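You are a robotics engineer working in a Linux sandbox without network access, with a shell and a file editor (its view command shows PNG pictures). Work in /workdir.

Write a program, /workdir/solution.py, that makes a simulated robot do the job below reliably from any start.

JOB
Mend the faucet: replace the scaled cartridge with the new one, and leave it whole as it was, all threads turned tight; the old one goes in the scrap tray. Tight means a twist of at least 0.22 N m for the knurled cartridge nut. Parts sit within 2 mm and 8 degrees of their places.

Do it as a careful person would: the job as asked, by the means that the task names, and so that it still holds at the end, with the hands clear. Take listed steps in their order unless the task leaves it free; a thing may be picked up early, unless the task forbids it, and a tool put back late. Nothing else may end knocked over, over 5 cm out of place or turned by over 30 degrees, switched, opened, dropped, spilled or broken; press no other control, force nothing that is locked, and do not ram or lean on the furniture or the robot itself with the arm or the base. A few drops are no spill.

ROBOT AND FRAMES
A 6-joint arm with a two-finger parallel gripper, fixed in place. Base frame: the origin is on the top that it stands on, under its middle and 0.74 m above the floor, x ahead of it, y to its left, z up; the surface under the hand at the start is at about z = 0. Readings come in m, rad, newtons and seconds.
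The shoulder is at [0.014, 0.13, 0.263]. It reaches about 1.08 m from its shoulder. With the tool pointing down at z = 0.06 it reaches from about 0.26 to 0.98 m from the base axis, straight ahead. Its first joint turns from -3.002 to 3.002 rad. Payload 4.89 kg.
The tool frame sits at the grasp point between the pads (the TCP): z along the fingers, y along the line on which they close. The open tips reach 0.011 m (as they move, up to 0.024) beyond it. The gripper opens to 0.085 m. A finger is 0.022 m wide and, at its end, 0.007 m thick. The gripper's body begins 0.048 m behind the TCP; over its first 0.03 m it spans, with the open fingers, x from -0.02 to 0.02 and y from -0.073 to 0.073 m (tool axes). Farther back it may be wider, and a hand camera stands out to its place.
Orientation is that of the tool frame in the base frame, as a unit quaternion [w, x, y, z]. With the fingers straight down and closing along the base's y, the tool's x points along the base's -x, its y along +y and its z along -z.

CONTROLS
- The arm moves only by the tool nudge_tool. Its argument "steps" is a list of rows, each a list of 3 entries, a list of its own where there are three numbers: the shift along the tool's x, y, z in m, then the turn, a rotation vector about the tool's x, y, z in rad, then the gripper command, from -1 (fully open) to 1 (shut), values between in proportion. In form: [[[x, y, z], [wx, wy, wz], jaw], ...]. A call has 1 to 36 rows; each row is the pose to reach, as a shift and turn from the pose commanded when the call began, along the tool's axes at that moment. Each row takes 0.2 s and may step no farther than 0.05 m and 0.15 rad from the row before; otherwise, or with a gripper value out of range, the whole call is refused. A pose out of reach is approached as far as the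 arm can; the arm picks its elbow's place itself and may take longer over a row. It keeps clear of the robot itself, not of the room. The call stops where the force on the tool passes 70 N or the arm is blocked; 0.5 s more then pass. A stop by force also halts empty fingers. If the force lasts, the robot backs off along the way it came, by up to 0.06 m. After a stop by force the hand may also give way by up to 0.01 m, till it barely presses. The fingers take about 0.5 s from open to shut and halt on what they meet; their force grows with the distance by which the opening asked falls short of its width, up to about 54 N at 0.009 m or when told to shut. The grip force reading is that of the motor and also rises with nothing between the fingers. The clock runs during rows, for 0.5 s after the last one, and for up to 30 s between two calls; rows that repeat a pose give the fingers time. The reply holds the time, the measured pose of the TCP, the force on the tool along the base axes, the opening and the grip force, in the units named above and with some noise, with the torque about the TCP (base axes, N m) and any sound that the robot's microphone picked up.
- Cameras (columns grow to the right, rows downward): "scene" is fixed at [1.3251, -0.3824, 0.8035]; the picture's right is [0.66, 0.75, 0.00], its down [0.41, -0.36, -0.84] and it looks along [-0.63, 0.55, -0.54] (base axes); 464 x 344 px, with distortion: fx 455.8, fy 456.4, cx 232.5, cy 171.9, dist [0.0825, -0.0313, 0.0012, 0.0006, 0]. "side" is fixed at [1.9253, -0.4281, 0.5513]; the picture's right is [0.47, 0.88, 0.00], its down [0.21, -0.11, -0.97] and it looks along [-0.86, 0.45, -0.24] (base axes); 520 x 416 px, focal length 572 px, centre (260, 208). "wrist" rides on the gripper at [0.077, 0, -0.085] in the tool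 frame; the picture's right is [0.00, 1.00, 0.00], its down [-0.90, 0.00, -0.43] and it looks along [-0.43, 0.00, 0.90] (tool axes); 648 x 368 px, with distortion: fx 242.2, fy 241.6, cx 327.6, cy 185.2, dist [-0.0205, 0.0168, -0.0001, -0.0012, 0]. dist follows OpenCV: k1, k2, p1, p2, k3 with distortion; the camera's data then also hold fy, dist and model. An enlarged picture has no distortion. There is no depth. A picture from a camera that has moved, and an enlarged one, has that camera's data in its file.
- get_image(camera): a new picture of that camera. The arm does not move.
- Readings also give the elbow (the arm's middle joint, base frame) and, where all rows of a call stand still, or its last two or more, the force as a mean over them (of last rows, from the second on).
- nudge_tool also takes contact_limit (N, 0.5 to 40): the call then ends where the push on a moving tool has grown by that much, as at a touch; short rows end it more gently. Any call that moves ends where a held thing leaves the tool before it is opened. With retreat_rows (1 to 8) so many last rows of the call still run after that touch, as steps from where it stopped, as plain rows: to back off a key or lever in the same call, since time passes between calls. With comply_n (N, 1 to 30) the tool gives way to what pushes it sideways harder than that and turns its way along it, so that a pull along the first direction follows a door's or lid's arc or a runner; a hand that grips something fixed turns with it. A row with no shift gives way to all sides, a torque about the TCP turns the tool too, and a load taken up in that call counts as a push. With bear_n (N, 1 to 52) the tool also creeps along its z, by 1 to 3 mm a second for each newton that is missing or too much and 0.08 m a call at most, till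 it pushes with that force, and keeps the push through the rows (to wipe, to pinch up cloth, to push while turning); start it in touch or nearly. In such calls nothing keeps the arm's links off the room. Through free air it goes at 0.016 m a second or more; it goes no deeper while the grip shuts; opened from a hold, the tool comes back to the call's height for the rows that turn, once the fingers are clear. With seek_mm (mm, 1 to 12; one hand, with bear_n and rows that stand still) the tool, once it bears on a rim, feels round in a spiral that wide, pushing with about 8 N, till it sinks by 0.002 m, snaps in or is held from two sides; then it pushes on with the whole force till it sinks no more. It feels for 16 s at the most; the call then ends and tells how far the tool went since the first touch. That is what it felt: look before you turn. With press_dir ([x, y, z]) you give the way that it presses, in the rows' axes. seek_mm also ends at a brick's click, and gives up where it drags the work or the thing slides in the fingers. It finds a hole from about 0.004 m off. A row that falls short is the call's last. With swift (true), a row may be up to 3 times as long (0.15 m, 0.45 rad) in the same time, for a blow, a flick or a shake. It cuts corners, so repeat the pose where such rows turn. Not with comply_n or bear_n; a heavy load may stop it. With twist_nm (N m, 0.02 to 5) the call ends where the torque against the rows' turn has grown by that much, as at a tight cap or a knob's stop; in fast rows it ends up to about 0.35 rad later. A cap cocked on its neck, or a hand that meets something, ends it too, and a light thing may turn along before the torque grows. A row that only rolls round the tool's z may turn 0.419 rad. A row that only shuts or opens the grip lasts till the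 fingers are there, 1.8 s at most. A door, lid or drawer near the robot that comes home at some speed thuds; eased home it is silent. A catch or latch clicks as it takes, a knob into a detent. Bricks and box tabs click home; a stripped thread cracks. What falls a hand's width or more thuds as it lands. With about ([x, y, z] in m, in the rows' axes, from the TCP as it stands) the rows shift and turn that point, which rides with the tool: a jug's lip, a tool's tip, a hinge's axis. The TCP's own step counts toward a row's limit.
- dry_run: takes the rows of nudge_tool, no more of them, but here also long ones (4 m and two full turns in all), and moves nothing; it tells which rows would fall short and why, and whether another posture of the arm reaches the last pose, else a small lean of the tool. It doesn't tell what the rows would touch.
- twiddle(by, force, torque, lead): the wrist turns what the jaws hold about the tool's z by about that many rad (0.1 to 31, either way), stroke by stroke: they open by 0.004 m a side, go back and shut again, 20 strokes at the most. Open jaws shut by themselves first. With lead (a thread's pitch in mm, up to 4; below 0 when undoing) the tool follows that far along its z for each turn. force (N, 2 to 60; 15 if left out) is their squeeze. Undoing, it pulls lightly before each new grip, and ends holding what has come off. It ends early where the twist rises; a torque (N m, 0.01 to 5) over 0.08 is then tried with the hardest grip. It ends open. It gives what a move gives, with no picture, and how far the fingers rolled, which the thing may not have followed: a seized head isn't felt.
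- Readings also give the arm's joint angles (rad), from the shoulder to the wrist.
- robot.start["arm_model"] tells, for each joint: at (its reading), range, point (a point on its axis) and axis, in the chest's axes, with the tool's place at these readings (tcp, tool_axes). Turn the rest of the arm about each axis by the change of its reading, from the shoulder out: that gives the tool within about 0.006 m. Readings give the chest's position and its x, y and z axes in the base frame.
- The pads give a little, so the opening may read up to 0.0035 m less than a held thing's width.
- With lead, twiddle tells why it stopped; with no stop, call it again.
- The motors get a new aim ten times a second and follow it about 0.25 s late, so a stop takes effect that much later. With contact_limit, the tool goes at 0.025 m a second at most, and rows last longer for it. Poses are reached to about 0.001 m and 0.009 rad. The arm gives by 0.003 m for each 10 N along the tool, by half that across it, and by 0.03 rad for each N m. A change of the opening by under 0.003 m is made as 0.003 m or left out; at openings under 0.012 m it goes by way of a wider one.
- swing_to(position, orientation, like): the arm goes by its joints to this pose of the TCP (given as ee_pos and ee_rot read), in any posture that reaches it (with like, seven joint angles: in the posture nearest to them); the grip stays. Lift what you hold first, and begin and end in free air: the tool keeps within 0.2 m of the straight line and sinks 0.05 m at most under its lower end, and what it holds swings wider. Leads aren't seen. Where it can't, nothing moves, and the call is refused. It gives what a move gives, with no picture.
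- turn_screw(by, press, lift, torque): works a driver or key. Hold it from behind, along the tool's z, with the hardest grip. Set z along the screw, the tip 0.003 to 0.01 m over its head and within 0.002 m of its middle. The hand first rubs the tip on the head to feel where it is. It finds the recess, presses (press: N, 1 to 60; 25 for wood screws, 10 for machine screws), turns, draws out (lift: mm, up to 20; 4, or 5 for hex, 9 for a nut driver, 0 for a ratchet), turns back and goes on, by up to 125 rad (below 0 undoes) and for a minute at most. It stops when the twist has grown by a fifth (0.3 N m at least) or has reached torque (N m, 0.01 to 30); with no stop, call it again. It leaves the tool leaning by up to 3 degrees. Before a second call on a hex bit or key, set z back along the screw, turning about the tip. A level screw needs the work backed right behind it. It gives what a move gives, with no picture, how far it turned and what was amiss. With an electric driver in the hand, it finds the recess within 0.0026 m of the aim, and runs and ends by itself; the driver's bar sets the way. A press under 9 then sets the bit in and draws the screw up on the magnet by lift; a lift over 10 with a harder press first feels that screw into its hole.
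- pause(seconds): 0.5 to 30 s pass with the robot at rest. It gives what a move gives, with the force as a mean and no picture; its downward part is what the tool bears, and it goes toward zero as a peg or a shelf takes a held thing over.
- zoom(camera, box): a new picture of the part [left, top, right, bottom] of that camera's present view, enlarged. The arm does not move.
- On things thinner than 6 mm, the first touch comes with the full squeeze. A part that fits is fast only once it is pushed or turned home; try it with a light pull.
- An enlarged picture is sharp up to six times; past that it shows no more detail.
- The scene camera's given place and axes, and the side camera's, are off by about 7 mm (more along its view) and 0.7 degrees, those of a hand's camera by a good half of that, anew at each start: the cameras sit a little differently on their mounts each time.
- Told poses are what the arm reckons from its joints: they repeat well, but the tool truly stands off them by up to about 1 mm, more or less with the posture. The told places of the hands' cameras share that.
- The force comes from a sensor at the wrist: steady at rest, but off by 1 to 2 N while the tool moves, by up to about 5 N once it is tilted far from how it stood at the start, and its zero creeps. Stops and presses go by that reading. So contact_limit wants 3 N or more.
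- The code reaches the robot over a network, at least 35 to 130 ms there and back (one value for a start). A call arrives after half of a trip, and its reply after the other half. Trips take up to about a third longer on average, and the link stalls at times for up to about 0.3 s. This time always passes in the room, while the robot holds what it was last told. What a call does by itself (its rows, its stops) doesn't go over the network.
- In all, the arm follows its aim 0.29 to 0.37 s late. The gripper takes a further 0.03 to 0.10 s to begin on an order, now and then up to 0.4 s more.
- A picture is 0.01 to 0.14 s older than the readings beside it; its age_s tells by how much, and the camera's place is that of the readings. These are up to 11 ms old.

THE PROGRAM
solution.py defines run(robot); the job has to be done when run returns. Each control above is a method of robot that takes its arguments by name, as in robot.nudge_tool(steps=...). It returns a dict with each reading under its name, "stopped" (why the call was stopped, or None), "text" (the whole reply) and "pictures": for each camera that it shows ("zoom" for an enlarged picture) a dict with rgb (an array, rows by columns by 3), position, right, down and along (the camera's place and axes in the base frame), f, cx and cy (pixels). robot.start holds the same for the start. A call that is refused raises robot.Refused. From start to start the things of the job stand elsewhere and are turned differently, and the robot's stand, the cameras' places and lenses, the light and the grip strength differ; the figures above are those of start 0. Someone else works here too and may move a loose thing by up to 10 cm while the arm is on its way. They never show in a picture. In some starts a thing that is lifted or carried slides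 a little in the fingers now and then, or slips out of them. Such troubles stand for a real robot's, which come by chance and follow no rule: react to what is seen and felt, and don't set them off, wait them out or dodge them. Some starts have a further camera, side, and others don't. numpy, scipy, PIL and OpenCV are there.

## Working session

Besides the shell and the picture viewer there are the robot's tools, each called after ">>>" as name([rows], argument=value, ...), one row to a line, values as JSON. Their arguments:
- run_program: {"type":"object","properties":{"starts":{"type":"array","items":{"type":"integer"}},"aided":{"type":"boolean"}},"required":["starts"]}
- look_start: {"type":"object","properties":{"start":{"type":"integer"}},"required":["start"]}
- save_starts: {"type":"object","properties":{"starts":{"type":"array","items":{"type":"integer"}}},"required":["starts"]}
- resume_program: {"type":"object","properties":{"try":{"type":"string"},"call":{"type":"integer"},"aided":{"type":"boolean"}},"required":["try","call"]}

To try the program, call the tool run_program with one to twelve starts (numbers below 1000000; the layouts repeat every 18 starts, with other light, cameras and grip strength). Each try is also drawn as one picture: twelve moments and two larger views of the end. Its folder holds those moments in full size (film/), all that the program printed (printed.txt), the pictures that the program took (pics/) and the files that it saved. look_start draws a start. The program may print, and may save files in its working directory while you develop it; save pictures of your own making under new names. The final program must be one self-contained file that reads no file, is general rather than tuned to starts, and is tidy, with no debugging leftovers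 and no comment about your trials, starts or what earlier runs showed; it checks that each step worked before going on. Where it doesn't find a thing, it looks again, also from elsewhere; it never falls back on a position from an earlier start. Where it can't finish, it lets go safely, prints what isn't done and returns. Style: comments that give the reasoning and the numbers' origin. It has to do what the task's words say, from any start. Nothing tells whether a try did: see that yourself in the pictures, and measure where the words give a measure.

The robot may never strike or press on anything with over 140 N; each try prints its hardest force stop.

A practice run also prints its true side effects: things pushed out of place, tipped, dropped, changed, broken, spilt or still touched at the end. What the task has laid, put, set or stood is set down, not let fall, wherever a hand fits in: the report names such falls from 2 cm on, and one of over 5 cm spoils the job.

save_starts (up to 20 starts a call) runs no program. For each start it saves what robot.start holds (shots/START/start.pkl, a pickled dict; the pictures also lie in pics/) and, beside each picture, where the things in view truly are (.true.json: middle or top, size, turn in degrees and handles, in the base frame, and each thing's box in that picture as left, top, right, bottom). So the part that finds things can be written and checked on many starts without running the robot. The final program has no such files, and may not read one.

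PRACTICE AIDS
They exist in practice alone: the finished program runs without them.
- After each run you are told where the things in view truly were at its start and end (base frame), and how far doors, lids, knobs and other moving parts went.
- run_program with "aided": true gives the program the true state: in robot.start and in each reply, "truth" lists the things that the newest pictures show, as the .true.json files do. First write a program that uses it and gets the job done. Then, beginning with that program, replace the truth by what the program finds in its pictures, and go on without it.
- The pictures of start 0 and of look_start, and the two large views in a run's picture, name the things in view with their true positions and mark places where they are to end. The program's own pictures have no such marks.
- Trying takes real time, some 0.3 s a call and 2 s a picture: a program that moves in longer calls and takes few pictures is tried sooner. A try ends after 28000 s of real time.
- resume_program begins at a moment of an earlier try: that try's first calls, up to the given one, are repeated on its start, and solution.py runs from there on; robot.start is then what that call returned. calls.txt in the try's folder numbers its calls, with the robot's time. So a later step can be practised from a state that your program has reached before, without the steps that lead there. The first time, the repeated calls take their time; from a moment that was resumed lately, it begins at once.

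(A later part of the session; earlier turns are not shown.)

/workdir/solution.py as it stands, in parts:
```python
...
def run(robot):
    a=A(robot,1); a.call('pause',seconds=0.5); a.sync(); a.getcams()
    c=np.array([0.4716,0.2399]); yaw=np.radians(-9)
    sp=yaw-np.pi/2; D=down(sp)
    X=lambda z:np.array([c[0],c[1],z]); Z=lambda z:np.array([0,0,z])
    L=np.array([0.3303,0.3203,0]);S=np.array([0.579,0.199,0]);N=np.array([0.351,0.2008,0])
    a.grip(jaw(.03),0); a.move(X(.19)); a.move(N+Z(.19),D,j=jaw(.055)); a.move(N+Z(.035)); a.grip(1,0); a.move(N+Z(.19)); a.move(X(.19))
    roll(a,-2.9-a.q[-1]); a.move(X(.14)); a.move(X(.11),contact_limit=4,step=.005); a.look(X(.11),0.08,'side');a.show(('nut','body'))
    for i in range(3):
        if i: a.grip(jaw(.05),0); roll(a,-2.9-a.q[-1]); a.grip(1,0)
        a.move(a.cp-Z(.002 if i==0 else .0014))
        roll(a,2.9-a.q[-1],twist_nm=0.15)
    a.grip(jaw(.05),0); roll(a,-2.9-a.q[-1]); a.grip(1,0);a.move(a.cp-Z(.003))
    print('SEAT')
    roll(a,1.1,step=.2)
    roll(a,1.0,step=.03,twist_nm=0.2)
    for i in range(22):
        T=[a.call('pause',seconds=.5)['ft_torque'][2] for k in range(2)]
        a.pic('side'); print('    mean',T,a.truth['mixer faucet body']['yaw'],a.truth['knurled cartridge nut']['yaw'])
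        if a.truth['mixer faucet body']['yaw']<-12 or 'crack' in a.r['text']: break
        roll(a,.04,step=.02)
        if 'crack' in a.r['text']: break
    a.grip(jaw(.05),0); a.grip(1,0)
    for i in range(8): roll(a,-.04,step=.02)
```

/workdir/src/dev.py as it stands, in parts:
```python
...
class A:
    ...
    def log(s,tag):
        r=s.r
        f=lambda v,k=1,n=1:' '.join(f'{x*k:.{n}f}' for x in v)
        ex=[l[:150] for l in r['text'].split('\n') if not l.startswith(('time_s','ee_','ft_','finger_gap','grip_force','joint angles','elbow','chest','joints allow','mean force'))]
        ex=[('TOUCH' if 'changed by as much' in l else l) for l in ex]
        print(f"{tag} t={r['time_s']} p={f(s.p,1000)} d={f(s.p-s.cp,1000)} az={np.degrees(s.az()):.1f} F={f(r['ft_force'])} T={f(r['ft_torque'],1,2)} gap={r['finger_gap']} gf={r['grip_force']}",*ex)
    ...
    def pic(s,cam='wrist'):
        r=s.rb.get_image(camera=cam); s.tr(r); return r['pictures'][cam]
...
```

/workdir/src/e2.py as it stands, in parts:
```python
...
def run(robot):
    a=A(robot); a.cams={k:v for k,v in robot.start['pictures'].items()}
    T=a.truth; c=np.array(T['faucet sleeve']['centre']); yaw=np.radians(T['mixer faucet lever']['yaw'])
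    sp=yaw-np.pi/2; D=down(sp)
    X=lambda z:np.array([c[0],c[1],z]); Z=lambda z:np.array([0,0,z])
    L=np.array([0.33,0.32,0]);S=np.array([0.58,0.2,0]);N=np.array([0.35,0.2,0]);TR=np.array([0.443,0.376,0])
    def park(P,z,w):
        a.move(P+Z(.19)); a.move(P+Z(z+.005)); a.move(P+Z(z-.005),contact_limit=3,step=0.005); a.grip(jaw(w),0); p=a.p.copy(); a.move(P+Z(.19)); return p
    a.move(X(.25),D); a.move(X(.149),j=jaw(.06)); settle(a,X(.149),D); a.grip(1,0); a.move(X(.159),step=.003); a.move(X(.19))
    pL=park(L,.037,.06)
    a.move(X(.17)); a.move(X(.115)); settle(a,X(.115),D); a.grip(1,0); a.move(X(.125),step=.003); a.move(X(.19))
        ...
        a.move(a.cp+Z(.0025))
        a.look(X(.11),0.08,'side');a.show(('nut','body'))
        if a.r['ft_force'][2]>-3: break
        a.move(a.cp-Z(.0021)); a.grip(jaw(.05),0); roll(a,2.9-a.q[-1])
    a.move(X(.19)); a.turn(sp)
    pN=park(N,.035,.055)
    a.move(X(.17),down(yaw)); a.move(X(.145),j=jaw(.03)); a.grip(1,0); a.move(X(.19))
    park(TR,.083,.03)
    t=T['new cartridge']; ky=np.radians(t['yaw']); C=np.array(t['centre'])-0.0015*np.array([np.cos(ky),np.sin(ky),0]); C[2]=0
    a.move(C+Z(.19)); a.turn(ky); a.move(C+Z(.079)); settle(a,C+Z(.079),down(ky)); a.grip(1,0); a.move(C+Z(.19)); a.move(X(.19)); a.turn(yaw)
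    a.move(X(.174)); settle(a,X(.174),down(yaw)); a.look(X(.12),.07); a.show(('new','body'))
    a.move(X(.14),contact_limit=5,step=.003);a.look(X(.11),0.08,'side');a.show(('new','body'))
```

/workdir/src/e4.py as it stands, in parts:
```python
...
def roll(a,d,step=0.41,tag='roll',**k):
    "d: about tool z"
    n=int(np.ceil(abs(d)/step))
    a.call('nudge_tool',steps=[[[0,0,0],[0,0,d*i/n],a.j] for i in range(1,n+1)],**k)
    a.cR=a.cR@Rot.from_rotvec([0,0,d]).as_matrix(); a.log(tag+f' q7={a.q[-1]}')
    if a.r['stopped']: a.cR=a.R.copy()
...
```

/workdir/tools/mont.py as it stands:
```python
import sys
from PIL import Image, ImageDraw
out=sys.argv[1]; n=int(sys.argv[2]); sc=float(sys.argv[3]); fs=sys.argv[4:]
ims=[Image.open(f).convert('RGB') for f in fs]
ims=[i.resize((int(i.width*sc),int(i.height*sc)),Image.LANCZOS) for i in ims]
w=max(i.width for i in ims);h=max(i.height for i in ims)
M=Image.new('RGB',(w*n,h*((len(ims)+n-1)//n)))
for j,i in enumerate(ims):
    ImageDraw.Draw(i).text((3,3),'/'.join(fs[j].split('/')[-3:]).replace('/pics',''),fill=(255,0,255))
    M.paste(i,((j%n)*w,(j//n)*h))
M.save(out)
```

```bash
cd /workdir; python3 - <<'E'
import pickle,numpy as np,json
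from scipy.spatial.transform import Rotation as Rot
np.set_printoptions(precision=4,suppress=True,linewidth=200)
for i in range(18):
    s=pickle.load(open(f'shots/{i}/start.pkl','rb')); q=s['ee_rot'];R=Rot.from_quat([*q[1:],q[0]]).as_matrix();w=s['pictures']['wrist'];c=s['pictures']['scene']
    T={t['name']:t for t in json.load(open(f'shots/{i}/pics/000_scene.true.json'))['things']}
    aim=c['position']+c['along']*(0.05-c['position'][2])/c['along'][2]
    print(i,R.T@(w['position']-s['ee_pos']),R.T@w['along'],w['cx'],w['cy'],round(c['f']),(aim-T['faucet sleeve']['centre'])[:2])
E
ls runs/009_start1/film; python3 tools/mont.py view/m.png 3 1 runs/009_start1/film/0[135789]*.png
```

```text
0 [ 0.0767  0.0004 -0.0842] [-0.4297 -0.0013  0.903 ] 327.6 185.2 456 [-0.0712  0.05  ]
1 [ 0.0774 -0.0001 -0.0841] [-0.4298 -0.0008  0.9029] 327.6 185.2 456 [-0.1309  0.0519]
2 [ 0.0761  0.     -0.084 ] [-0.4301  0.0002  0.9028] 327.6 185.2 407 [ 0.0106 -0.0058]
3 [ 0.0773 -0.0004 -0.0842] [-0.4309  0.0005  0.9024] 327.6 185.2 456 [-0.1084  0.0313]
4 [ 0.0768  0.0005 -0.0842] [-0.4295  0.001   0.903 ] 327.6 185.2 456 [-0.0919 -0.0064]
5 [ 0.0771 -0.0004 -0.0843] [-0.4299 -0.0014  0.9028] 327.6 185.2 456 [-0.2125  0.0907]
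6 [ 0.0764 -0.0002 -0.0844] [-0.4313 -0.0004  0.9022] 327.6 185.2 418 [0.0288 0.0321]
7 [ 0.0767  0.0006 -0.0846] [-0.4309  0.0018  0.9024] 327.6 185.2 429 [-0.0507 -0.0589]
8 [ 0.0773  0.0003 -0.0841] [-0.4314  0.0001  0.9022] 327.6 185.2 441 [-0.0116 -0.048 ]
9 [ 0.0762  0.0002 -0.0844] [-0.4294 -0.0002  0.9031] 327.6 185.2 456 [-0.0859  0.0502]
10 [ 0.0767 -0.0006 -0.0842] [-0.4299  0.0009  0.9029] 327.6 185.2 412 [0.0409 0.0068]
11 [ 0.0764  0.0001 -0.0844] [-0.431   0.001   0.9023] 327.6 185.2 455 [ 0.0171 -0.0012]
12 [ 0.0769  0.0006 -0.0845] [-0.431   0.0016  0.9024] 327.6 185.2 438 [-0.097   0.2881]
13 [ 0.0777 -0.0004 -0.084 ] [-0.4311 -0.0002  0.9023] 327.6 185.2 456 [-0.0851  0.0654]
14 [ 0.0777 -0.0001 -0.0842] [-0.4298 -0.0004  0.9029] 327.6 185.2 304 [0.0771 0.1963]
15 [ 0.0762  0.     -0.0844] [-0.4281  0.0003  0.9037] 327.6 185.2 394 [0.0931 0.1642]
16 [ 0.078  -0.0004 -0.0839] [-0.429  -0.0008  0.9032] 327.6 185.2 456 [-0.0597  0.0297]
17 [ 0.0765 -0.0003 -0.0839] [-0.4309  0.0015  0.9023] 327.6 185.2 456 [-0.0364  0.0032]
00_0s.png
01_10s.png
02_21s.png
03_32s.png
04_44s.png
05_59s.png
06_79s.png
07_95s.png
08_106s.png
09_118s.png
10_134s.png
11_145s.png
```

View /workdir/view/m.png

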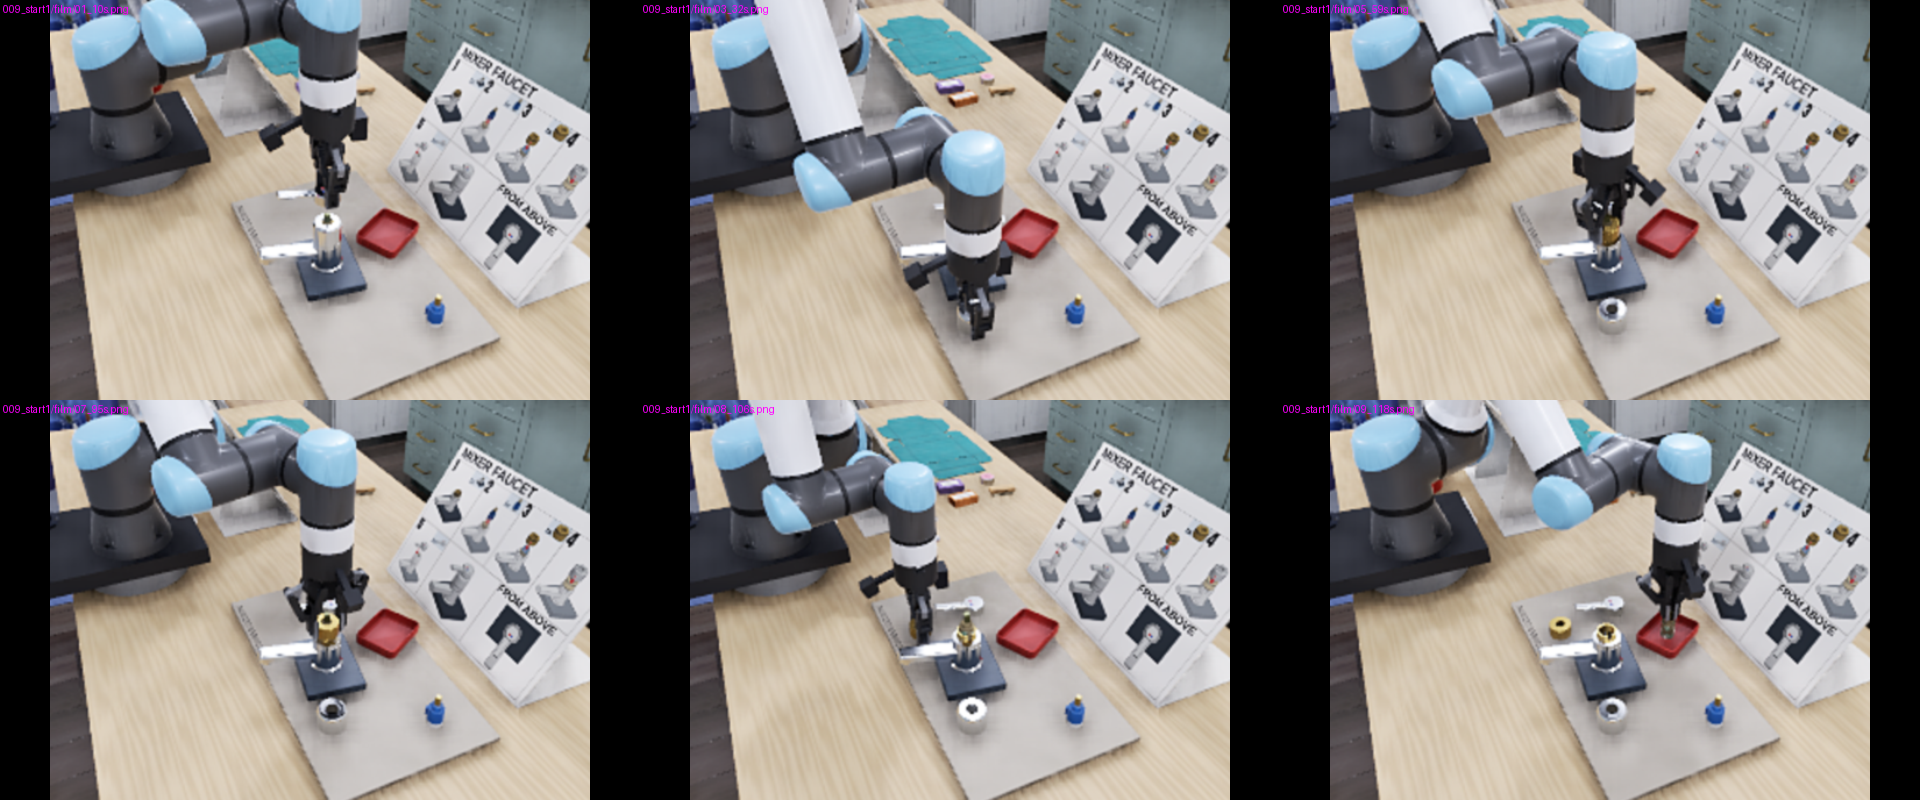

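>>> save_starts(starts=[18,19,20,21,22,23,24,25,26,27,28,29,30,31,32,33,34,35])

```text
shots/18: start.pkl, pics/000_scene.true.json, pics/000_wrist.true.json, pics/000_side.true.json
shots/19: start.pkl, pics/000_scene.true.json, pics/000_wrist.true.json, pics/000_side.true.json
shots/20: start.pkl, pics/000_scene.true.json, pics/000_wrist.true.json, pics/000_side.true.json
shots/21: start.pkl, pics/000_scene.true.json, pics/000_wrist.true.json, pics/000_side.true.json
shots/22: start.pkl, pics/000_scene.true.json, pics/000_wrist.true.json, pics/000_side.true.json
shots/23: start.pkl, pics/000_scene.true.json, pics/000_wrist.true.json, pics/000_side.true.json
shots/24: start.pkl, pics/000_scene.true.json, pics/000_wrist.true.json, pics/000_side.true.json
shots/25: start.pkl, pics/000_scene.true.json, pics/000_wrist.true.json, pics/000_side.true.json
shots/26: start.pkl, pics/000_scene.true.json, pics/000_wrist.true.json, pics/000_side.true.json
shots/27: start.pkl, pics/000_scene.true.json, pics/000_wrist.true.json, pics/000_side.true.json
shots/28: start.pkl, pics/000_scene.true.json, pics/000_wrist.true.json, pics/000_side.true.json
shots/29: start.pkl, pics/000_scene.true.json, pics/000_wrist.true.json, pics/000_side.true.json
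shots/30: start.pkl, pics/000_scene.true.json, pics/000_wrist.true.json, pics/000_side.true.json
shots/31: start.pkl, pics/000_scene.true.json, pics/000_wrist.true.json, pics/000_side.true.json
shots/32: start.pkl, pics/000_scene.true.json, pics/000_wrist.true.json, pics/000_side.true.json
shots/33: start.pkl, pics/000_scene.true.json, pics/000_wrist.true.json, pics/000_side.true.json
shots/34: start.pkl, pics/000_scene.true.json, pics/000_wrist.true.json, pics/000_side.true.json
shots/35: start.pkl, pics/000_scene.true.json, pics/000_wrist.true.json, pics/000_side.true.json
```

```bash
cd /workdir; cat > src/v0.py <<'E'
import numpy as np, cv2
class View:
    """A picture with the pose of its camera; projects base-frame points to pixels and back."""
    def __init__(self, pic):
        self.rgb = np.asarray(pic['rgb'])
        self.pos = np.array(pic['position'], float)
        u, _, vt = np.linalg.svd(np.column_stack([pic['right'], pic['down'], pic['along']]))
        self.axes = u @ vt
        self.f = np.array([pic['f'], pic.get('fy', pic['f'])], float)
        self.c = np.array([pic['cx'], pic['cy']], float)
        self.dist = np.array(pic.get('dist', np.zeros(5)), float)
    def project(self, points):
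        v = (np.asarray(points, float) - self.pos) @ self.axes
        z = np.maximum(v[..., 2], 1e-4)
        x, y = np.clip(v[..., 0] / z, -2, 2), np.clip(v[..., 1] / z, -2, 2)
        k1, k2, p1, p2, k3 = self.dist
        r2 = x * x + y * y
        g = 1 + r2 * (k1 + r2 * (k2 + r2 * k3))
        g = np.maximum(g, .8)
        return np.stack([x * g + 2 * p1 * x * y + p2 * (r2 + 2 * x * x),
                         y * g + p1 * (r2 + 2 * y * y) + 2 * p2 * x * y], -1) * self.f + self.c
    def top(self, centre, half, z, res, angle=0.):
        s = np.arange(-half, half + res / 2, res)
        a, b = np.meshgrid(s, s)
        co, si = np.cos(angle), np.sin(angle)
        P = np.stack([centre[0] + a * co - b * si, centre[1] + a * si + b * co, np.full_like(a, z)], -1)
        uv = self.project(P).astype(np.float32)
        h, w = self.rgb.shape[:2]
        ok = (uv[..., 0] >= 0) & (uv[..., 0] <= w - 1) & (uv[..., 1] >= 0) & (uv[..., 1] <= h - 1)
        return cv2.remap(self.rgb.astype(np.float32), uv[..., 0], uv[..., 1], cv2.INTER_LINEAR), ok, P
def find_rect(feat, ok, res, size, gap, clip, step=3, span=180):
    """feat is higher outside than inside"""
    n = feat.shape[0]; best = (-1e9,)
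    a, b = int(round(size[0] / 2 / res)), int(round(size[1] / 2 / res))
    feat = cv2.GaussianBlur(feat, (0, 0), .8); okf=ok.astype(np.float32)
    for deg in np.arange(0, span, step):
        M = cv2.getRotationMatrix2D(((n - 1) / 2, (n - 1) / 2), deg, 1)
        f = cv2.warpAffine(feat, M, (n, n)); o = cv2.warpAffine(okf, M, (n, n)) > .99
        def across(ax): return np.clip((np.roll(f, -gap, ax) - np.roll(f, gap, ax)) / clip, -1, 1) * (np.roll(o, -gap-1, ax) & np.roll(o, gap+1, ax))
        gx = cv2.blur(across(1), (1, 2 * b + 1),borderType=cv2.BORDER_CONSTANT); gy = cv2.blur(across(0), (2 * a + 1, 1),borderType=cv2.BORDER_CONSTANT)
        s = (np.roll(gx, -a, 1) - np.roll(gx, a, 1) + np.roll(gy, -b, 0) - np.roll(gy, b, 0)) / 4
        j, i = np.unravel_index(s.argmax(), s.shape)
        if s[j, i] > best[0]:
            best = (s[j, i], cv2.invertAffineTransform(M) @ [i, j, 1], np.radians(deg))
    return best[0], (best[1] - (n - 1) / 2) * res, best[2]
E
cat > tools/t0.py <<'E'
import sys,pickle,json,time,glob
sys.path.insert(0,'src')
from v0 import *
np.set_printoptions(precision=3,suppress=True)
B={}
for i in range(36):
  for f in glob.glob(f'shots/{i}/pics/*.true.json'):
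    for t in json.load(open(f))['things']: B.setdefault(i%18,{})[t['name']]=t
for i in range(36):
    s=pickle.load(open(f'shots/{i}/start.pkl','rb')); T=B[i%18]; out=[]
    for cam in ('scene','side'):
        if cam not in s['pictures']: continue
        v=View(s['pictures'][cam]); t0=time.time()
        c=np.array([.3,0]); im,ok,P=v.top(c,1.0,.012,.005)
        L=np.log(im+8)
        sc,p,a=find_rect(L[...,0]-L[...,2],ok,.005,(.48,.28),2,.12); p=p+c
        im,ok,P=v.top(p,.3,.024,.003); L=np.log(im+8)
        s2,p2,a2=find_rect(L[...,0],ok,.003,(.13,.10),2,.5,4); p2=p2+p
        b=T.get('beige work board')
        out.append(f"{cam} {sc:.2f} {(p-b['centre'][:2]) if b else p} {(np.degrees(a)-(b['yaw'] if b else 0)+90)%180-90:.0f} | {s2:.2f} {p2-T['faucet sleeve']['centre'][:2]} {(np.degrees(a2)-T['faucet sleeve']['yaw']+90)%180-90:.0f}")
    print(i,*out,f'{time.time()-t0:.1f}')
E
python3 tools/t0.py
```

```text
0 scene 0.89 [-0.007  0.021] 0 | 0.70 [0.004 0.014] -2 side 0.84 [ 0.036 -0.027] 0 | 0.75 [ 0.045 -0.027] -2 0.2
1 scene 0.83 [ 0.006 -0.002] 0 | 0.57 [ 0.025 -0.013] 85 side 0.76 [-0.009  0.003] 0 | 0.66 [ 0.013 -0.014] -3 0.2
2 scene 0.92 [0.006 0.005] 1 | 0.76 [0.009 0.005] 3 side 0.73 [0.008 0.01 ] 1 | 0.75 [-0.013 -0.002] -1 0.2
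3 scene 0.88 [-0.021  0.024] -1 | 0.75 [-0.01   0.012] 3 side 0.95 [-0.016  0.014] -1 | 0.77 [-0.004 -0.001] 3 0.1
4 scene 0.99 [ 0.007 -0.003] 1 | 0.73 [ 0.015 -0.002] 5 side 0.89 [ 0.021 -0.011] 1 | 0.71 [ 0.031 -0.012] -3 0.2
5 scene 0.87 [ 0.026 -0.008] 0 | 0.77 [ 0.023 -0.009] 1 side 0.66 [ 0.015 -0.017] 0 | 0.78 [ 0.018 -0.02 ] 1 0.2
6 scene 0.99 [ 0.005 -0.007] 2 | 0.70 [ 0.028 -0.019] 88 side 0.47 [ 0.709 -0.12 ] -82 | 0.59 [ 1.033 -0.201] -84 0.2
7 scene 0.99 [-0.014  0.012] -2 | 0.72 [0.01  0.001] 84 side 0.46 [-0.024  0.002] -2 | 0.73 [-0.038 -0.012] -88 0.2
8 scene 0.85 [ 0.009 -0.012] -1 | 0.81 [ 0.012 -0.013] -2 side 0.74 [-0.006  0.008] -1 | 0.79 [ 0.02  -0.014] 2 0.2
9 scene 0.86 [-0.016  0.008] 1 | 0.69 [ 0.002 -0.002] -2 side 0.75 [-0.007 -0.007] 1 | 0.85 [-0.003 -0.009] 2 0.2
10 scene 0.99 [-0.023 -0.014] 1 | 0.72 [-0.02  0.01] 89 side 0.64 [ 0.004 -0.013] -2 | 0.82 [ 0.01  -0.012] 1 0.3
11 scene 0.98 [-0.01   0.019] 0 | 0.83 [-0.007  0.013] -3 side 0.46 [-0.01  -0.001] -3 | 0.78 [-0.02  -0.008] -87 0.2
12 scene 0.70 [ 0.012 -0.02 ] -2 | 0.77 [ 0.016 -0.028] -4 side 0.93 [0.003 0.009] 1 | 0.76 [-0.002  0.028] -84 0.2
13 scene 0.86 [-0.008  0.016] 0 | 0.83 [0.012 0.015] 0 side 0.67 [-0.018  0.031] 0 | 0.75 [-0.007  0.024] -4 0.2
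14 scene 0.89 [ 0.285 -0.47 ] 87 | 0.76 [-0.002  0.009] -1 side 0.88 [ 0.28  -0.475] 87 | 0.75 [-0.003 -0.008] -1 0.2
15 scene 0.85 [ 0.229 -0.546] 81 | 0.82 [ 0.003 -0.009] 0 side 0.82 [ 0.22  -0.534] 81 | 0.79 [-0.009 -0.002] 0 0.2
16 scene 0.99 [-0.012 -0.007] 2 | 0.65 [ 0.013 -0.016] 89 side 0.85 [ 0.003 -0.011] 2 | 0.64 [ 0.034 -0.019] 89 0.2
17 scene 0.79 [-0.02  -0.006] -1 | 0.69 [ 0.005 -0.014] 1 side 0.61 [-0.705 -0.128] 86 | 0.77 [-0.82  -0.252] 25 0.2
18 scene 0.96 [0.003 0.015] 0 | 0.72 [ 0.02  -0.002] -90 side 0.67 [-0.017  0.021] 0 | 0.72 [-0.007  0.02 ] -90 0.2
19 scene 0.68 [-0.014 -0.012] 0 | 0.72 [ 0.014 -0.012] 5 side 0.88 [-0.014  0.033] 0 | 0.58 [0.027 0.011] 73 0.2
20 scene 0.89 [-0.006 -0.002] 1 | 0.72 [ 0.01  -0.003] -89 side 0.54 [0.002 0.006] 1 | 0.77 [ 0.256 -0.089] 7 0.2
21 scene 0.92 [-0.012 -0.005] 2 | 0.70 [-0.001 -0.011] -1 side 0.81 [-0.002 -0.005] 2 | 0.67 [ 0.011 -0.016] 3 0.2
22 scene 0.84 [ 0.004 -0.017] 1 | 0.71 [ 0.025 -0.023] 1 side 0.47 [-0.143  0.065] -8 | 0.72 [-0.023  0.01 ] 89 0.2
23 scene 0.98 [-0.019 -0.003] 0 | 0.80 [-0.013 -0.005] -3 side 0.91 [-0.012  0.011] 0 | 0.78 [-0.001 -0.001] 1 0.2
24 scene 0.98 [0.    0.007] -1 | 0.72 [0.001 0.011] -4 side 0.55 [ 0.105 -0.007] 2 | 0.78 [-0.02   0.005] 88 0.2
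25 scene 0.98 [ 0.001 -0.003] -2 | 0.79 [ 0.002 -0.004] -4 side 0.67 [-0.014  0.012] -2 | 0.80 [-0.007  0.003] 0 0.2
26 scene 0.88 [-0.006  0.008] -1 | 0.73 [0.001 0.002] -2 side 0.69 [-0.016  0.013] -1 | 0.75 [ 0.007 -0.007] -2 0.2
27 scene 0.84 [-0.012 -0.002] 1 | 0.78 [ 0.008 -0.011] 2 side 0.75 [ 0.018 -0.004] 1 | 0.79 [ 0.031 -0.007] 2 0.2
28 scene 0.72 [ 0.014 -0.003] 1 | 0.79 [ 0.015 -0.007] 1 side 0.79 [-0.007 -0.016] -2 | 0.72 [-0.021  0.001] -87 0.2
29 scene 0.98 [-0.019  0.008] 0 | 0.63 [-0.022  0.005] -3 side 0.92 [ 0.021 -0.016] 0 | 0.64 [ 0.027 -0.03 ] 1 0.2
30 scene 0.90 [-0.008  0.001] -2 | 0.79 [-0.003 -0.003] 0 side 0.89 [-0.005 -0.003] 1 | 0.84 [ 0.006 -0.032] 0 0.2
31 scene 0.85 [-0.013 -0.009] 0 | 0.69 [ 0.01  -0.031] -88 side 0.66 [0.012 0.011] 0 | 0.75 [-0.    -0.003] 0 0.2
32 scene 0.85 [ 0.279 -0.495] 87 | 0.82 [-0.009 -0.015] 3 side 0.81 [ 0.29 -0.48] 87 | 0.73 [-0.008 -0.009] 3 0.2
33 scene 0.72 [ 0.225 -0.54 ] 81 | 0.75 [-0.003 -0.018] 84 side 0.76 [ 0.243 -0.522] 81 | 0.79 [0.005 0.005] 0 0.2
34 scene 0.89 [-0.007  0.012] -1 | 0.71 [0.017 0.011] 85 side 0.80 [ 0.003 -0.006] 2 | 0.76 [ 0.036 -0.008] 89 0.1
35 scene 0.72 [-0.024  0.009] -1 | 0.75 [-0.02   0.003] 1 side 0.62 [-0.009  0.013] -1 | 0.79 [ 0.001 -0.007] 1 0.1
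```

```bash
cd /workdir; cat > src/arm.py <<'E'
import numpy as np, cv2, pickle
from scipy.spatial.transform import Rotation as Rot
np.set_printoptions(precision=4,suppress=True,linewidth=200)
UP = np.array([0., 0., 1.])
WRIST_RANGE = 2.9
def unit(a): return np.array([np.cos(a), np.sin(a), 0.])
def wrap(a): return (a + np.pi) % (2 * np.pi) - np.pi
def at(p, z): return np.array([p[0], p[1], z])
def turn(v): return Rot.from_rotvec(v).as_matrix()
def rotvec(R): return Rot.from_matrix(R).as_rotvec()
def down(a): return np.column_stack([unit(a), np.cross(-UP, unit(a)), -UP])
def heading(v): return np.arctan2(v[1], v[0])
class Arm:
    def __init__(self, robot):
        self.robot = robot
        self.read(robot.start)
        self.aim, self.aim_R = self.pos.copy(), self.R.copy()
        self.opening = self.gap if robot.start['grip_force'] < 5 else 0.
        m = robot.start['arm_model']
        self.pivot = np.array(m['point'][0]) + robot.start['chest position']
        self.offset = np.dot(np.array(m['tcp']) - m['point'][0], m['axis'][1])
    def read(self, r):
        w, x, y, z = r['ee_rot']
        self.pos, self.R = np.array(r['ee_pos']), Rot.from_quat([x, y, z, w]).as_matrix()
        self.force, self.torque = np.array(r['ft_force']), np.array(r['ft_torque'])
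        self.gap, self.joints, self.stopped, self.text = r['finger_gap'], r['joint angles'], r['stopped'], r['text']
        self.r = r
    def log(s,tag):
        r=s.r
        f=lambda v,k=1,n=1:' '.join(f'{x*k:.{n}f}' for x in v)
        ex=[l[:170] for l in r['text'].split('\n') if not l.startswith(('time_s','ee_','ft_','finger_gap','grip_force','joint angles','elbow','chest','joints allow','mean force'))]
        ex=[('TOUCH' if 'changed by as much' in l else l) for l in ex]
        print(f"  {tag} t={r['time_s']} p={f(s.pos,1000)} d={f(s.pos-s.aim,1000)} az={np.degrees(s.az):.1f} q7={s.joints[-1]:.2f} F={f(r['ft_force'])} T={f(r['ft_torque'],1,2)} gap={r['finger_gap']}",*ex)
    @property
    def az(self): return heading(self.aim_R[:, 0])
    def shoulder(self, p):
        d = np.asarray(p)[:2] - self.pivot[:2]
        return heading(d) - np.arcsin(min(1., self.offset / np.hypot(*d)))
    def wrist(self, p, az): return wrap(self.shoulder(p) - az + np.pi)
    def rows(self, poses, loaded=False, **options):
        for i in range(0, len(poses), 36):
            part = poses[i:i + 36]
            p0, R0 = self.aim, self.aim_R
            jaw = float(np.clip(1 - 2 * self.opening / 0.085, -1, 1))
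            self.read(self.robot.nudge_tool(steps=[[(R0.T @ (p - p0)).tolist(), rotvec(R0.T @ R).tolist(), jaw] for p, R in part], **options))
            self.aim, self.aim_R = part[-1]
            if self.stopped:
                way = self.aim - p0
                if 'line' in self.stopped and way @ way > 1e-8:
                    self.aim = p0 + way * ((self.pos - p0) @ way) / (way @ way)
                else:
                    self.aim, self.aim_R = self.pos.copy(), self.R.copy()
                self.log('stop'); return False
            if not loaded:
                self.aim = self.aim + 0.3 * (self.pos - self.aim)
                self.aim_R = turn(0.3 * rotvec(self.R @ self.aim_R.T)) @ self.aim_R
            self.log('rows')
        return True
    def line(self, p0, R0, p1, R1, step=0.045):
        w = rotvec(R0.T @ R1)
        n = int(max(1, np.ceil(np.linalg.norm(p1 - p0) / step), np.ceil(np.linalg.norm(w) / 0.14)))
        return [(p0 + (p1 - p0) * k / n, R0 @ turn(w * k / n)) for k in range(1, n + 1)]
    def move(self, p, R=None, step=0.045, **options):
        return self.rows(self.line(self.aim, self.aim_R, np.array(p, float), self.aim_R if R is None else R, step), **options)
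    def shift(self, dz, **options): return self.move(self.aim + dz * UP, loaded=True, **options)
    def roll(self, by, step=0.4, **options):
        n = int(np.ceil(abs(by) / step))
        return self.rows([(self.aim, self.aim_R @ turn([0, 0, by * k / n])) for k in range(1, n + 1)], loaded=True, **options)
    def grip(self, opening):
        self.opening = opening
        self.rows([(self.aim, self.aim_R)], loaded=True)
    def travel(self, p, az, over):
        p = np.array(p, float); a0 = self.az
        over = max(over, p[2])
        poses = [(self.aim, self.aim_R)]
        if self.aim[2] < over - 0.002: poses += self.line(*poses[-1], at(self.aim, over), down(a0))
        start = poses[-1][0]; end = at(p, over)
        spin = (self.joints[-1] + self.shoulder(p) - self.shoulder(self.aim)) - self.wrist(p, az)
        n = int(max(1, np.ceil(np.linalg.norm(end - start) / 0.045)))
        part = np.clip(spin, -0.135 * n, 0.135 * n)
        poses += [(start + (end - start) * k / n, down(a0 + part * k / n)) for k in range(1, n + 1)]
        n = int(np.ceil(abs(spin - part) / 0.4))
        poses += [(end, down(a0 + part + (spin - part) * k / n)) for k in range(1, n + 1)]
        poses += self.line(*poses[-1], p, down(az))
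        return self.rows(poses[1:])
# discs: x, y, lowest point above TCP, radius
def hand_discs(w):
    d = [(0, s * (w / 2 + 0.006), -0.024, 0.013) for s in (-1, 1)] + [(0, s * (w / 2 + 0.016), 0.005, 0.018) for s in (-1, 1)]
    d += [(0, s * 0.053, 0.035, 0.022) for s in (-1, 1)]
    return np.array(d + [(0, 0, 0.048, 0.04), (0.085, 0, 0.065, 0.028), (0.055, 0, 0.085, 0.02), (-0.045, 0, 0.09, 0.03)])
def clearance(discs, spots, az, z, posts):
    R = down(az)[:2, :2]
    c = np.asarray(spots)[..., None, :2] + discs[:, :2] @ R.T
    d = np.linalg.norm(c[..., None, :] - posts[:, :2], axis=-1) - discs[:, 3, None] - posts[:, 3]
    rise = (z + discs[:, 2, None]) - posts[:, 2]
    return np.maximum(d, rise).min((-1, -2))
E
cat > src/e5.py <<'E'
def run(robot):
    a=Arm(robot); T={}; rec=[]
    def tr(r):
        t=r.get('truth') or []
        now={x['name']:x for x in (t['things'] if isinstance(t,dict) else t)}
        for n,x in now.items():
            if n in T and 'centre' in x and n in ('new cartridge','scrap tray','mixer faucet body') and np.linalg.norm(np.subtract(x['centre'],T[n]['centre']))>.0015: print('MOVED',n,T[n]['centre'],x['centre'],x['yaw'],x['tilt'])
        T.update(now); return now
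    tr(robot.start)
    def snap(tag,P=None,size=None,name=None):
        if P is None: r=robot.get_image(camera='wrist'); pic=r['pictures']['wrist']
        else:
            pos=a.pos+a.R@[0.077,0,-0.085]; ax=a.R@np.array([[0,1,0],[-.902,0,-.431],[-.431,0,.902]]).T
            v=ax.T@(np.array(P)-pos); u=327.6+242*v[0]/v[2]; w=185.2+242*v[1]/v[2]; h=max(31,242*size/v[2]/2)
            r=robot.zoom(camera='wrist',box=[int(max(0,u-h*1.75)),int(max(0,w-h)),int(min(648,u+h*1.75)),int(min(368,w+h))]); pic=r['pictures']['zoom']
        now=tr(r)
        rec.append(dict(tag=tag,pic=pic,pos=a.pos,R=a.R,gap=a.gap,truth=now,rkeys={k:r[k] for k in ('ee_pos','ee_rot') if k in r}))
        pickle.dump(rec[-1],open(f'rec{len(rec):03d}.pkl','wb'))
        if name:
            x=now.get(name); print('SNAP',tag,name,x and ((a.R.T@(np.array(x['centre'])-a.pos)*1000).round(1),x['yaw'],x['tilt']))
    v=View(robot.start['pictures']['scene']); c=np.array([.3,0]); im,ok,P=v.top(c,1.0,.012,.005); L=np.log(im+8)
    sc,bp,ba=find_rect(L[...,0]-L[...,2],ok,.005,(.48,.28),2,.12); bp=at(bp+c,0)
    az=ba+np.pi/2
    az=min((az,az+np.pi),key=lambda z:abs(a.wrist(bp,z)))
    a.travel(at(bp-.04*unit(az),.36),az,.36); snap('over')
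    a.travel(at(bp+.04*unit(az),.36),az+np.pi,.36); snap('over')
    def fa():
        t=T['mixer faucet body']; y=np.radians(t['yaw']); 
        for n in ('knurled cartridge nut','faucet sleeve'):
            if n in T and np.linalg.norm(np.array(T[n]['centre'])-at(np.array(t['centre'])+.0325*unit(y+np.pi/2),.105))<.003: return at(T[n]['centre'],0),y
        return at(np.array(t['centre'])+.0325*unit(y+np.pi/2),0),y
    c,yaw=fa(); sp=yaw-np.pi/2
    okaz=lambda p,z:abs(a.wrist(p,z))<2.95
    base=a.shoulder(c)+np.pi
    for q,z,off in ((-2.4,.30,0),(-.8,.20,0),(.8,.30,0),(2.4,.20,0),(1.6,.22,.07),(-1.6,.22,.07)):
        A=base-q; a.travel(at(c-off*unit(A),z),A,z); snap('cal',at(c,.14),.09)
    c,yaw=fa(); sp=yaw-np.pi/2
    parked={}
    def posts():
        c,yaw=fa(); sp=yaw-np.pi/2
        L=[(*c[:2],.15,.026),(*c[:2],.026,.075)]+[(*(c+k*unit(sp))[:2],.09,.02) for k in (.04,.07,.1)]
        L+=[(*T['new cartridge']['centre'][:2],.07,.02),(*T['mixer scrap']['top'][:2],.034,.064),(*T['mixer scrap']['top'][:2],.075,.02),(0,0,.14,.2)]
        for n,(p,z) in parked.items():
            L+=[(*p[:2],.045,.025)]
            if n=='lever': L+=[(*(p+k*unit(z))[:2],.04,.012) for k in (.035,.055,.07)]
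        for s in (-1,1):
            for k in np.arange(-.26,.27,.04):
                for o in (.02,.06,.1): L.append((*(bp+k*unit(ba)+s*(.14+o+.02)*unit(ba+np.pi/2))[:2],o*1.6+.02,.02))
        return np.array(L)
    def spot(w,z,extra=(),keep=None):
        g=np.array([bp+i*unit(ba)+j*unit(ba+np.pi/2) for i in np.arange(-.2,.201,.01) for j in np.arange(-.1,.101,.01)])
        g=g[np.hypot(g[:,0],g[:,1])>.33]
        D=np.array(list(hand_discs(w))+[(0,0,-.03,.03)]+list(extra)); P=posts(); best=(-9,)
        for A in np.arange(0,6.28,np.pi/6)+a.az:
            s=np.minimum(clearance(D,g,A,z,P),.035)-.05*np.linalg.norm(g-fa()[0],axis=1)-.001*abs(wrap(A-a.az))-np.array([not okaz(p,A) for p in g])
            if s.max()>best[0]: best=(s.max(),g[s.argmax()],A)
        print('SPOT',best); return best[1:]
    def setdown(p,A,z,w,name):
        a.travel(at(p,z+.02),A,.19); snap('low '+name,a.pos-.005*UP,.09,name)
        a.move(at(p,z-.008),step=.005,contact_limit=3); a.grip(w); a.move(at(p,z+.055)); snap('parked '+name,at(p,z-.005),.08,name)
    def held(name,tag='held'): snap(tag+' '+name,a.pos-.015*UP+.012*unit(a.az),.10,name)
    LV,SL,NU,OC,NC='mixer faucet lever','faucet sleeve','knurled cartridge nut','scaled cartridge','new cartridge'
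    gz=sp if okaz(c,sp) else sp+np.pi; flip=1 if gz==sp else -1
    a.opening=.06; a.travel(at(c,.2),gz,.2); snap('on '+LV,at(c,.14),.07,LV); c,_=fa()
    a.move(at(c,.149)); a.grip(0); a.shift(.012,step=.003); a.travel(at(c-.03*unit(gz),.19),gz,.19); held(LV)
    pL,aL=spot(.06,.037,[(flip*k,0,-.012,.012) for k in (.035,.055,.07)]); setdown(pL,aL,.037,.06,LV); parked['lever']=(pL,aL+(flip<0)*np.pi)
    a.travel(at(c,.17),gz,.19); snap('on '+SL,at(c,.12),.07,SL); c,_=fa()
    a.move(at(c,.115)); a.grip(0); a.shift(.012,step=.003); a.travel(at(c-.03*unit(gz),.18),gz,.18); held(SL)
    pS,aS=spot(.06,.039); setdown(pS,aS,.039,.06,SL); parked['sleeve']=(pS,0)
    a.opening=.052; a.travel(at(c,.17),base-2.9,.19); snap('on '+NU,at(c,.115),.07,NU); c,_=fa()
    a.move(at(c,.118))
    for i in range(6):
        a.grip(0); a.shift(.001); a.roll(-2.9-a.joints[-1])
        if i>=3:
            a.shift(.0025)
            if a.force[2]>-3: break
            a.shift(-.0025)
        a.grip(.05); a.roll(2.9-a.joints[-1])
    a.travel(at(c-.03*unit(a.az),.18),a.az,.18); held(NU)
    pN,aN=spot(.055,.036); setdown(pN,aN,.036,.055,NU); parked['nut']=(pN,0)
    c,yaw=fa(); gz=min((yaw+k*np.pi/2 for k in range(4)),key=lambda z:abs(a.wrist(c,z)-a.joints[-1])+9*(not okaz(c,z)))
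    a.opening=.04; a.travel(at(c,.175),gz,.19); snap('on '+OC,at(c,.12),.06,OC)
    c=at(np.array(T[OC]['centre'])-.0015*unit(yaw),0)
    a.move(at(c,.145)); a.grip(0); a.travel(at(c-.03*unit(gz),.195),gz,.195); held(OC)
    def bestaz(p,z,w,opts): return max((x for x in opts if okaz(p,x)),key=lambda x:min(.03,clearance(hand_discs(w),p,x,z,np.array([q for q in posts() if np.hypot(q[0]-p[0],q[1]-p[1])>.01])))-.001*abs(wrap(x-a.az)))
    p=at(T['mixer scrap']['top'],0); A=bestaz(p,.083,.04,a.az+np.arange(12)*np.pi/6)
    a.travel(at(p-.06*unit(A),.2),A,.2); snap('tray'); p=at(T['mixer scrap']['top'],0)
    setdown(p,A,.083,.04,OC)
    def nc():
        t=T[NC]; ky=np.radians(t['yaw']); return at(np.array(t['centre'])-0.0015*unit(ky),0),ky
    p,ky=nc(); A=bestaz(p,.079,.04,ky+np.arange(4)*np.pi/2)
    a.opening=.06
    a.travel(at(p-.077*unit(A),.12),A,.19) if clearance(hand_discs(.06),p-.077*unit(A),A,.12,posts())>.01 else a.travel(at(p-.077*unit(A),.19),A,.19)
    snap('top '+NC,at(p,.05),.07,NC); p,ky=nc()
    if T[NC]['tilt']>10: return
    A=bestaz(p,.079,.04,[x for x in ky+np.arange(4)*np.pi/2 if okaz(c,x-ky+yaw)])
    a.travel(at(p,.115),A,a.pos[2]); snap('on '+NC,at(p,.05),.07,NC); p,ky2=nc(); A+=wrap(ky2-ky); ky=ky2
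    a.opening=.03; a.move(at(p,.079),down(A)); a.grip(0); a.move(at(p,.1)); held(NC,'lifted')
    A=A-ky+yaw; a.travel(at(c-.03*unit(A),.19),A,.19); held(NC)
    def put(name,z0,z1,lim,off=0):
        x=T[name]; d=at(np.array(x['centre'])-off-a.pos,0); c,_=fa()
        a.move(at(c-d,a.pos[2])); a.move(at(c-d,z0)); a.move(at(c-d,z1),step=.004,contact_limit=lim)
    put(NC,.175,.14,5,.0015*unit(yaw)); snap('put',at(c,.12),.07,NC)
    if a.pos[2]>.148: a.move(at(a.aim,.14),step=.004,contact_limit=15)
    a.grip(.04); a.move(at(c,.175)); snap('seated '+NC,at(c,.12),.06,NC)
    def fetch(name,p,A,z,w,off=0):
        a.opening=w; a.travel(at(p,z+.055),A,.19); snap('fetch '+name,at(p,z-.005),.08,name)
        x=T[name]; p=at(x['centre'],0)
        if name==LV: A=np.radians(x['yaw'])-flip*np.pi/2; p=p-.0285*flip*unit(A)
        a.move(at(p,z),down(A)); a.grip(0); a.move(at(p,z+.02)); held(name,'lifted')
    fetch(NU,pN,aN,.036,.055); A=base+2.9; a.travel(at(c-.03*unit(A),.18),A,.19); held(NU)
    put(NU,.145,.11,4); snap('put',at(c,.115),.07,NU)
    for i in range(6):
        if i: a.grip(.05); a.roll(-2.9-a.joints[-1]); a.grip(0)
        a.shift(-.002 if i==0 else -.0014)
        if not a.roll(2.9-a.joints[-1],step=.4 if i<3 else .12,twist_nm=.25): break
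    for i in range(12):
        a.roll(.04,step=.02)
        if a.torque[2]>.42: break
    a.grip(.06); a.move(at(c,.17)); snap('seated '+NU,at(c,.115),.07,NU)
    fetch(SL,pS,aS,.039,.06); A=aS if okaz(c,aS) else aS+.5; a.travel(at(c-.03*unit(A),.18),A,.19); held(SL)
    put(SL,.15,.105,8)
    if 'snap' not in a.text: a.shift(-.012,step=.003,contact_limit=25)
    a.grip(.06); a.move(at(c,.17)); snap('seated '+SL,at(c,.12),.07,SL)
    fetch(LV,pL,aL,.037,.06); c,yaw=fa(); A=yaw-flip*np.pi/2; a.travel(at(c-.035*unit(A+np.pi/2)-.02*unit(A),.195),A,.195); held(LV)
    put(LV,.168,.14,10,.0285*flip*unit(A))
    if 'snap' not in a.text: a.move(at(a.aim,.135),step=.003,contact_limit=25)
    if 'snap' not in a.text: a.move(at(a.aim,.13),step=.003,contact_limit=40)
    a.grip(.06); a.move(at(c,.2)); snap('seated '+LV,at(c,.14),.07,LV)
E
cat src/arm.py src/v0.py src/e5.py > solution.py
```

```text
(no output)
```

>>> run_program(starts=[0], aided=true)

```text
start 0: the program ran to its end; ended at 228 s after 168 calls; force stops 0; side effects: none; picture: runs/013_start0/film.png
truly, at the start (base frame, m): mixer faucet body middle [0.517, 0.302, 0.057], turned -6.0 degrees; new cartridge middle [0.721, 0.411, 0.041], turned 87.0 degrees; faucet sleeve middle [0.521, 0.334, 0.105], turned -6.0 degrees; mixer faucet lever middle [0.518, 0.306, 0.137], turned -6.0 degrees; mixer scrap top [0.722, 0.253, 0.016], turned -60.0 degrees; beige work board middle [0.553, 0.282, 0.006], turned -3.0 degrees; faucet leaflet middle [0.528, 0.589, 0.133], turned -1.0 degrees
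truly, at the end (base frame, m): mixer faucet body middle [0.517, 0.302, 0.057], turned -6.0 degrees; new cartridge middle [0.522, 0.334, 0.107], turned -6.0 degrees; faucet sleeve middle [0.521, 0.334, 0.105], turned -6.0 degrees; mixer faucet lever middle [0.518, 0.306, 0.137], turned -6.0 degrees; scaled cartridge middle [0.724, 0.252, 0.045], turned -6.0 degrees; mixer scrap top [0.722, 0.253, 0.016], turned -60.0 degrees; beige work board middle [0.553, 0.282, 0.006], turned -3.0 degrees; faucet leaflet middle [0.528, 0.589, 0.133], turned -1.0 degrees; scrap tray middle [0.722, 0.253, 0.023], turned -60.0 degrees; mesh strainer middle [0.84, 0.1, 0.01], turned -9.0 degrees

  rows t=200.7 p=520.6 332.7 180.9 d=-0.3 0.3 0.3 az=-96.0 q7=-1.08 F=0.4 0.7 0.0 T=-0.11 0.07 0.00 gap=0.0455
  rows t=201.6 p=520.7 333.0 150.4 d=-0.2 0.5 0.3 az=-96.0 q7=-1.08 F=0.2 0.4 0.0 T=-0.06 0.05 0.01 gap=0.0455
  stop t=204.7 p=521.2 332.7 110.5 d=0.2 0.4 -0.0 az=-96.0 q7=-1.08 F=-1.1 0.4 1.7 T=-0.03 -0.12 0.01 gap=0.0455 TOUCH
  stop t=206.4 p=520.8 332.8 109.3 d=-0.2 0.5 0.0 az=-96.0 q7=-1.08 F=-2.3 2.4 1.1 T=-0.02 0.00 -0.01 gap=0.0455 heard: snap TOUCH
  rows t=207.5 p=521.7 332.0 109.1 d=0.7 -0.3 -0.2 az=-96.0 q7=-1.08 F=0.2 0.0 0.6 T=-0.01 0.03 0.01 gap=0.0607
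  rows t=208.5 p=520.5 334.0 170.4 d=-0.0 -0.1 0.3 az=-96.0 q7=-1.08 F=-0.1 -0.3 0.2 T=0.04 0.00 -0.04 gap=0.0607
SNAP seated faucet sleeve faucet sleeve (array([-0. , -0.3, 65.4]), -6.0, 0)
  rows t=210.8 p=384.8 270.1 92.1 d=0.4 -0.6 0.1 az=-125.9 q7=-0.57 F=-0.2 0.0 1.1 T=-0.01 -0.02 0.02 gap=0.0607
SNAP fetch mixer faucet lever mixer faucet lever (array([27.3,  2.3, 67.2]), -36.0, 0)
  rows t=212.1 p=383.8 271.9 37.3 d=0.0 -0.1 0.2 az=-125.9 q7=-0.57 F=-0.4 0.3 1.3 T=-0.05 -0.06 -0.01 gap=0.0607
  rows t=213.8 p=383.9 271.8 37.6 d=0.1 -0.2 0.5 az=-125.9 q7=-0.57 F=-1.2 -0.1 1.4 T=-0.02 -0.05 0.00 gap=0.042
  rows t=214.7 p=383.4 271.6 57.0 d=-0.2 -0.3 0.0 az=-125.9 q7=-0.57 F=-0.4 0.3 -0.5 T=-0.03 -0.06 -0.01 gap=0.042
SNAP lifted mixer faucet lever mixer faucet lever (array([28.5,  0.9, 12. ]), -36.0, 1)
  rows t=217.2 p=489.0 357.3 195.2 d=0.5 -0.2 0.1 az=-96.0 q7=-1.01 F=-0.6 0.2 -0.4 T=-0.02 -0.07 -0.01 gap=0.042
SNAP held mixer faucet lever mixer faucet lever (array([28.5,  0.1, 12.1]), -6.0, 0)
  rows t=218.1 p=521.1 333.6 195.1 d=0.1 -0.2 -0.1 az=-96.0 q7=-1.08 F=-0.5 0.1 -0.2 T=-0.01 -0.06 0.01 gap=0.042
  rows t=218.9 p=521.4 333.5 168.0 d=0.3 -0.3 0.0 az=-96.1 q7=-1.08 F=-0.8 0.0 0.2 T=0.01 -0.10 0.02 gap=0.042
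  stop t=221.1 p=521.0 334.3 150.9 d=-0.1 0.4 0.0 az=-96.1 q7=-1.07 F=-0.5 -0.1 1.6 T=0.02 0.02 0.01 gap=0.042 TOUCH
  stop t=222.8 p=521.1 334.5 150.9 d=0.0 0.6 0.0 az=-96.1 q7=-1.07 F=-0.6 0.0 2.8 T=-0.05 -0.03 0.00 gap=0.042 TOUCH
  rows t=224.9 p=521.1 334.8 142.9 d=0.0 0.6 9.0 az=-96.1 q7=-1.08 F=-8.2 -1.0 33.0 T=-0.05 0.21 0.02 gap=0.042 heard: snap
  rows t=226.8 p=521.1 334.8 142.8 d=0.0 0.6 8.9 az=-96.1 q7=-1.08 F=-0.1 0.1 0.2 T=-0.02 -0.03 0.03 gap=0.0605
  rows t=227.9 p=521.1 333.3 195.4 d=0.1 -0.5 -3.2 az=-96.0 q7=-1.08 F=0.4 -0.3 0.3 T=0.04 0.07 -0.01 gap=0.0605
SNAP seated mixer faucet lever mixer faucet lever (array([27.6,  0.2, 58.3]), -6.0, 0)
```

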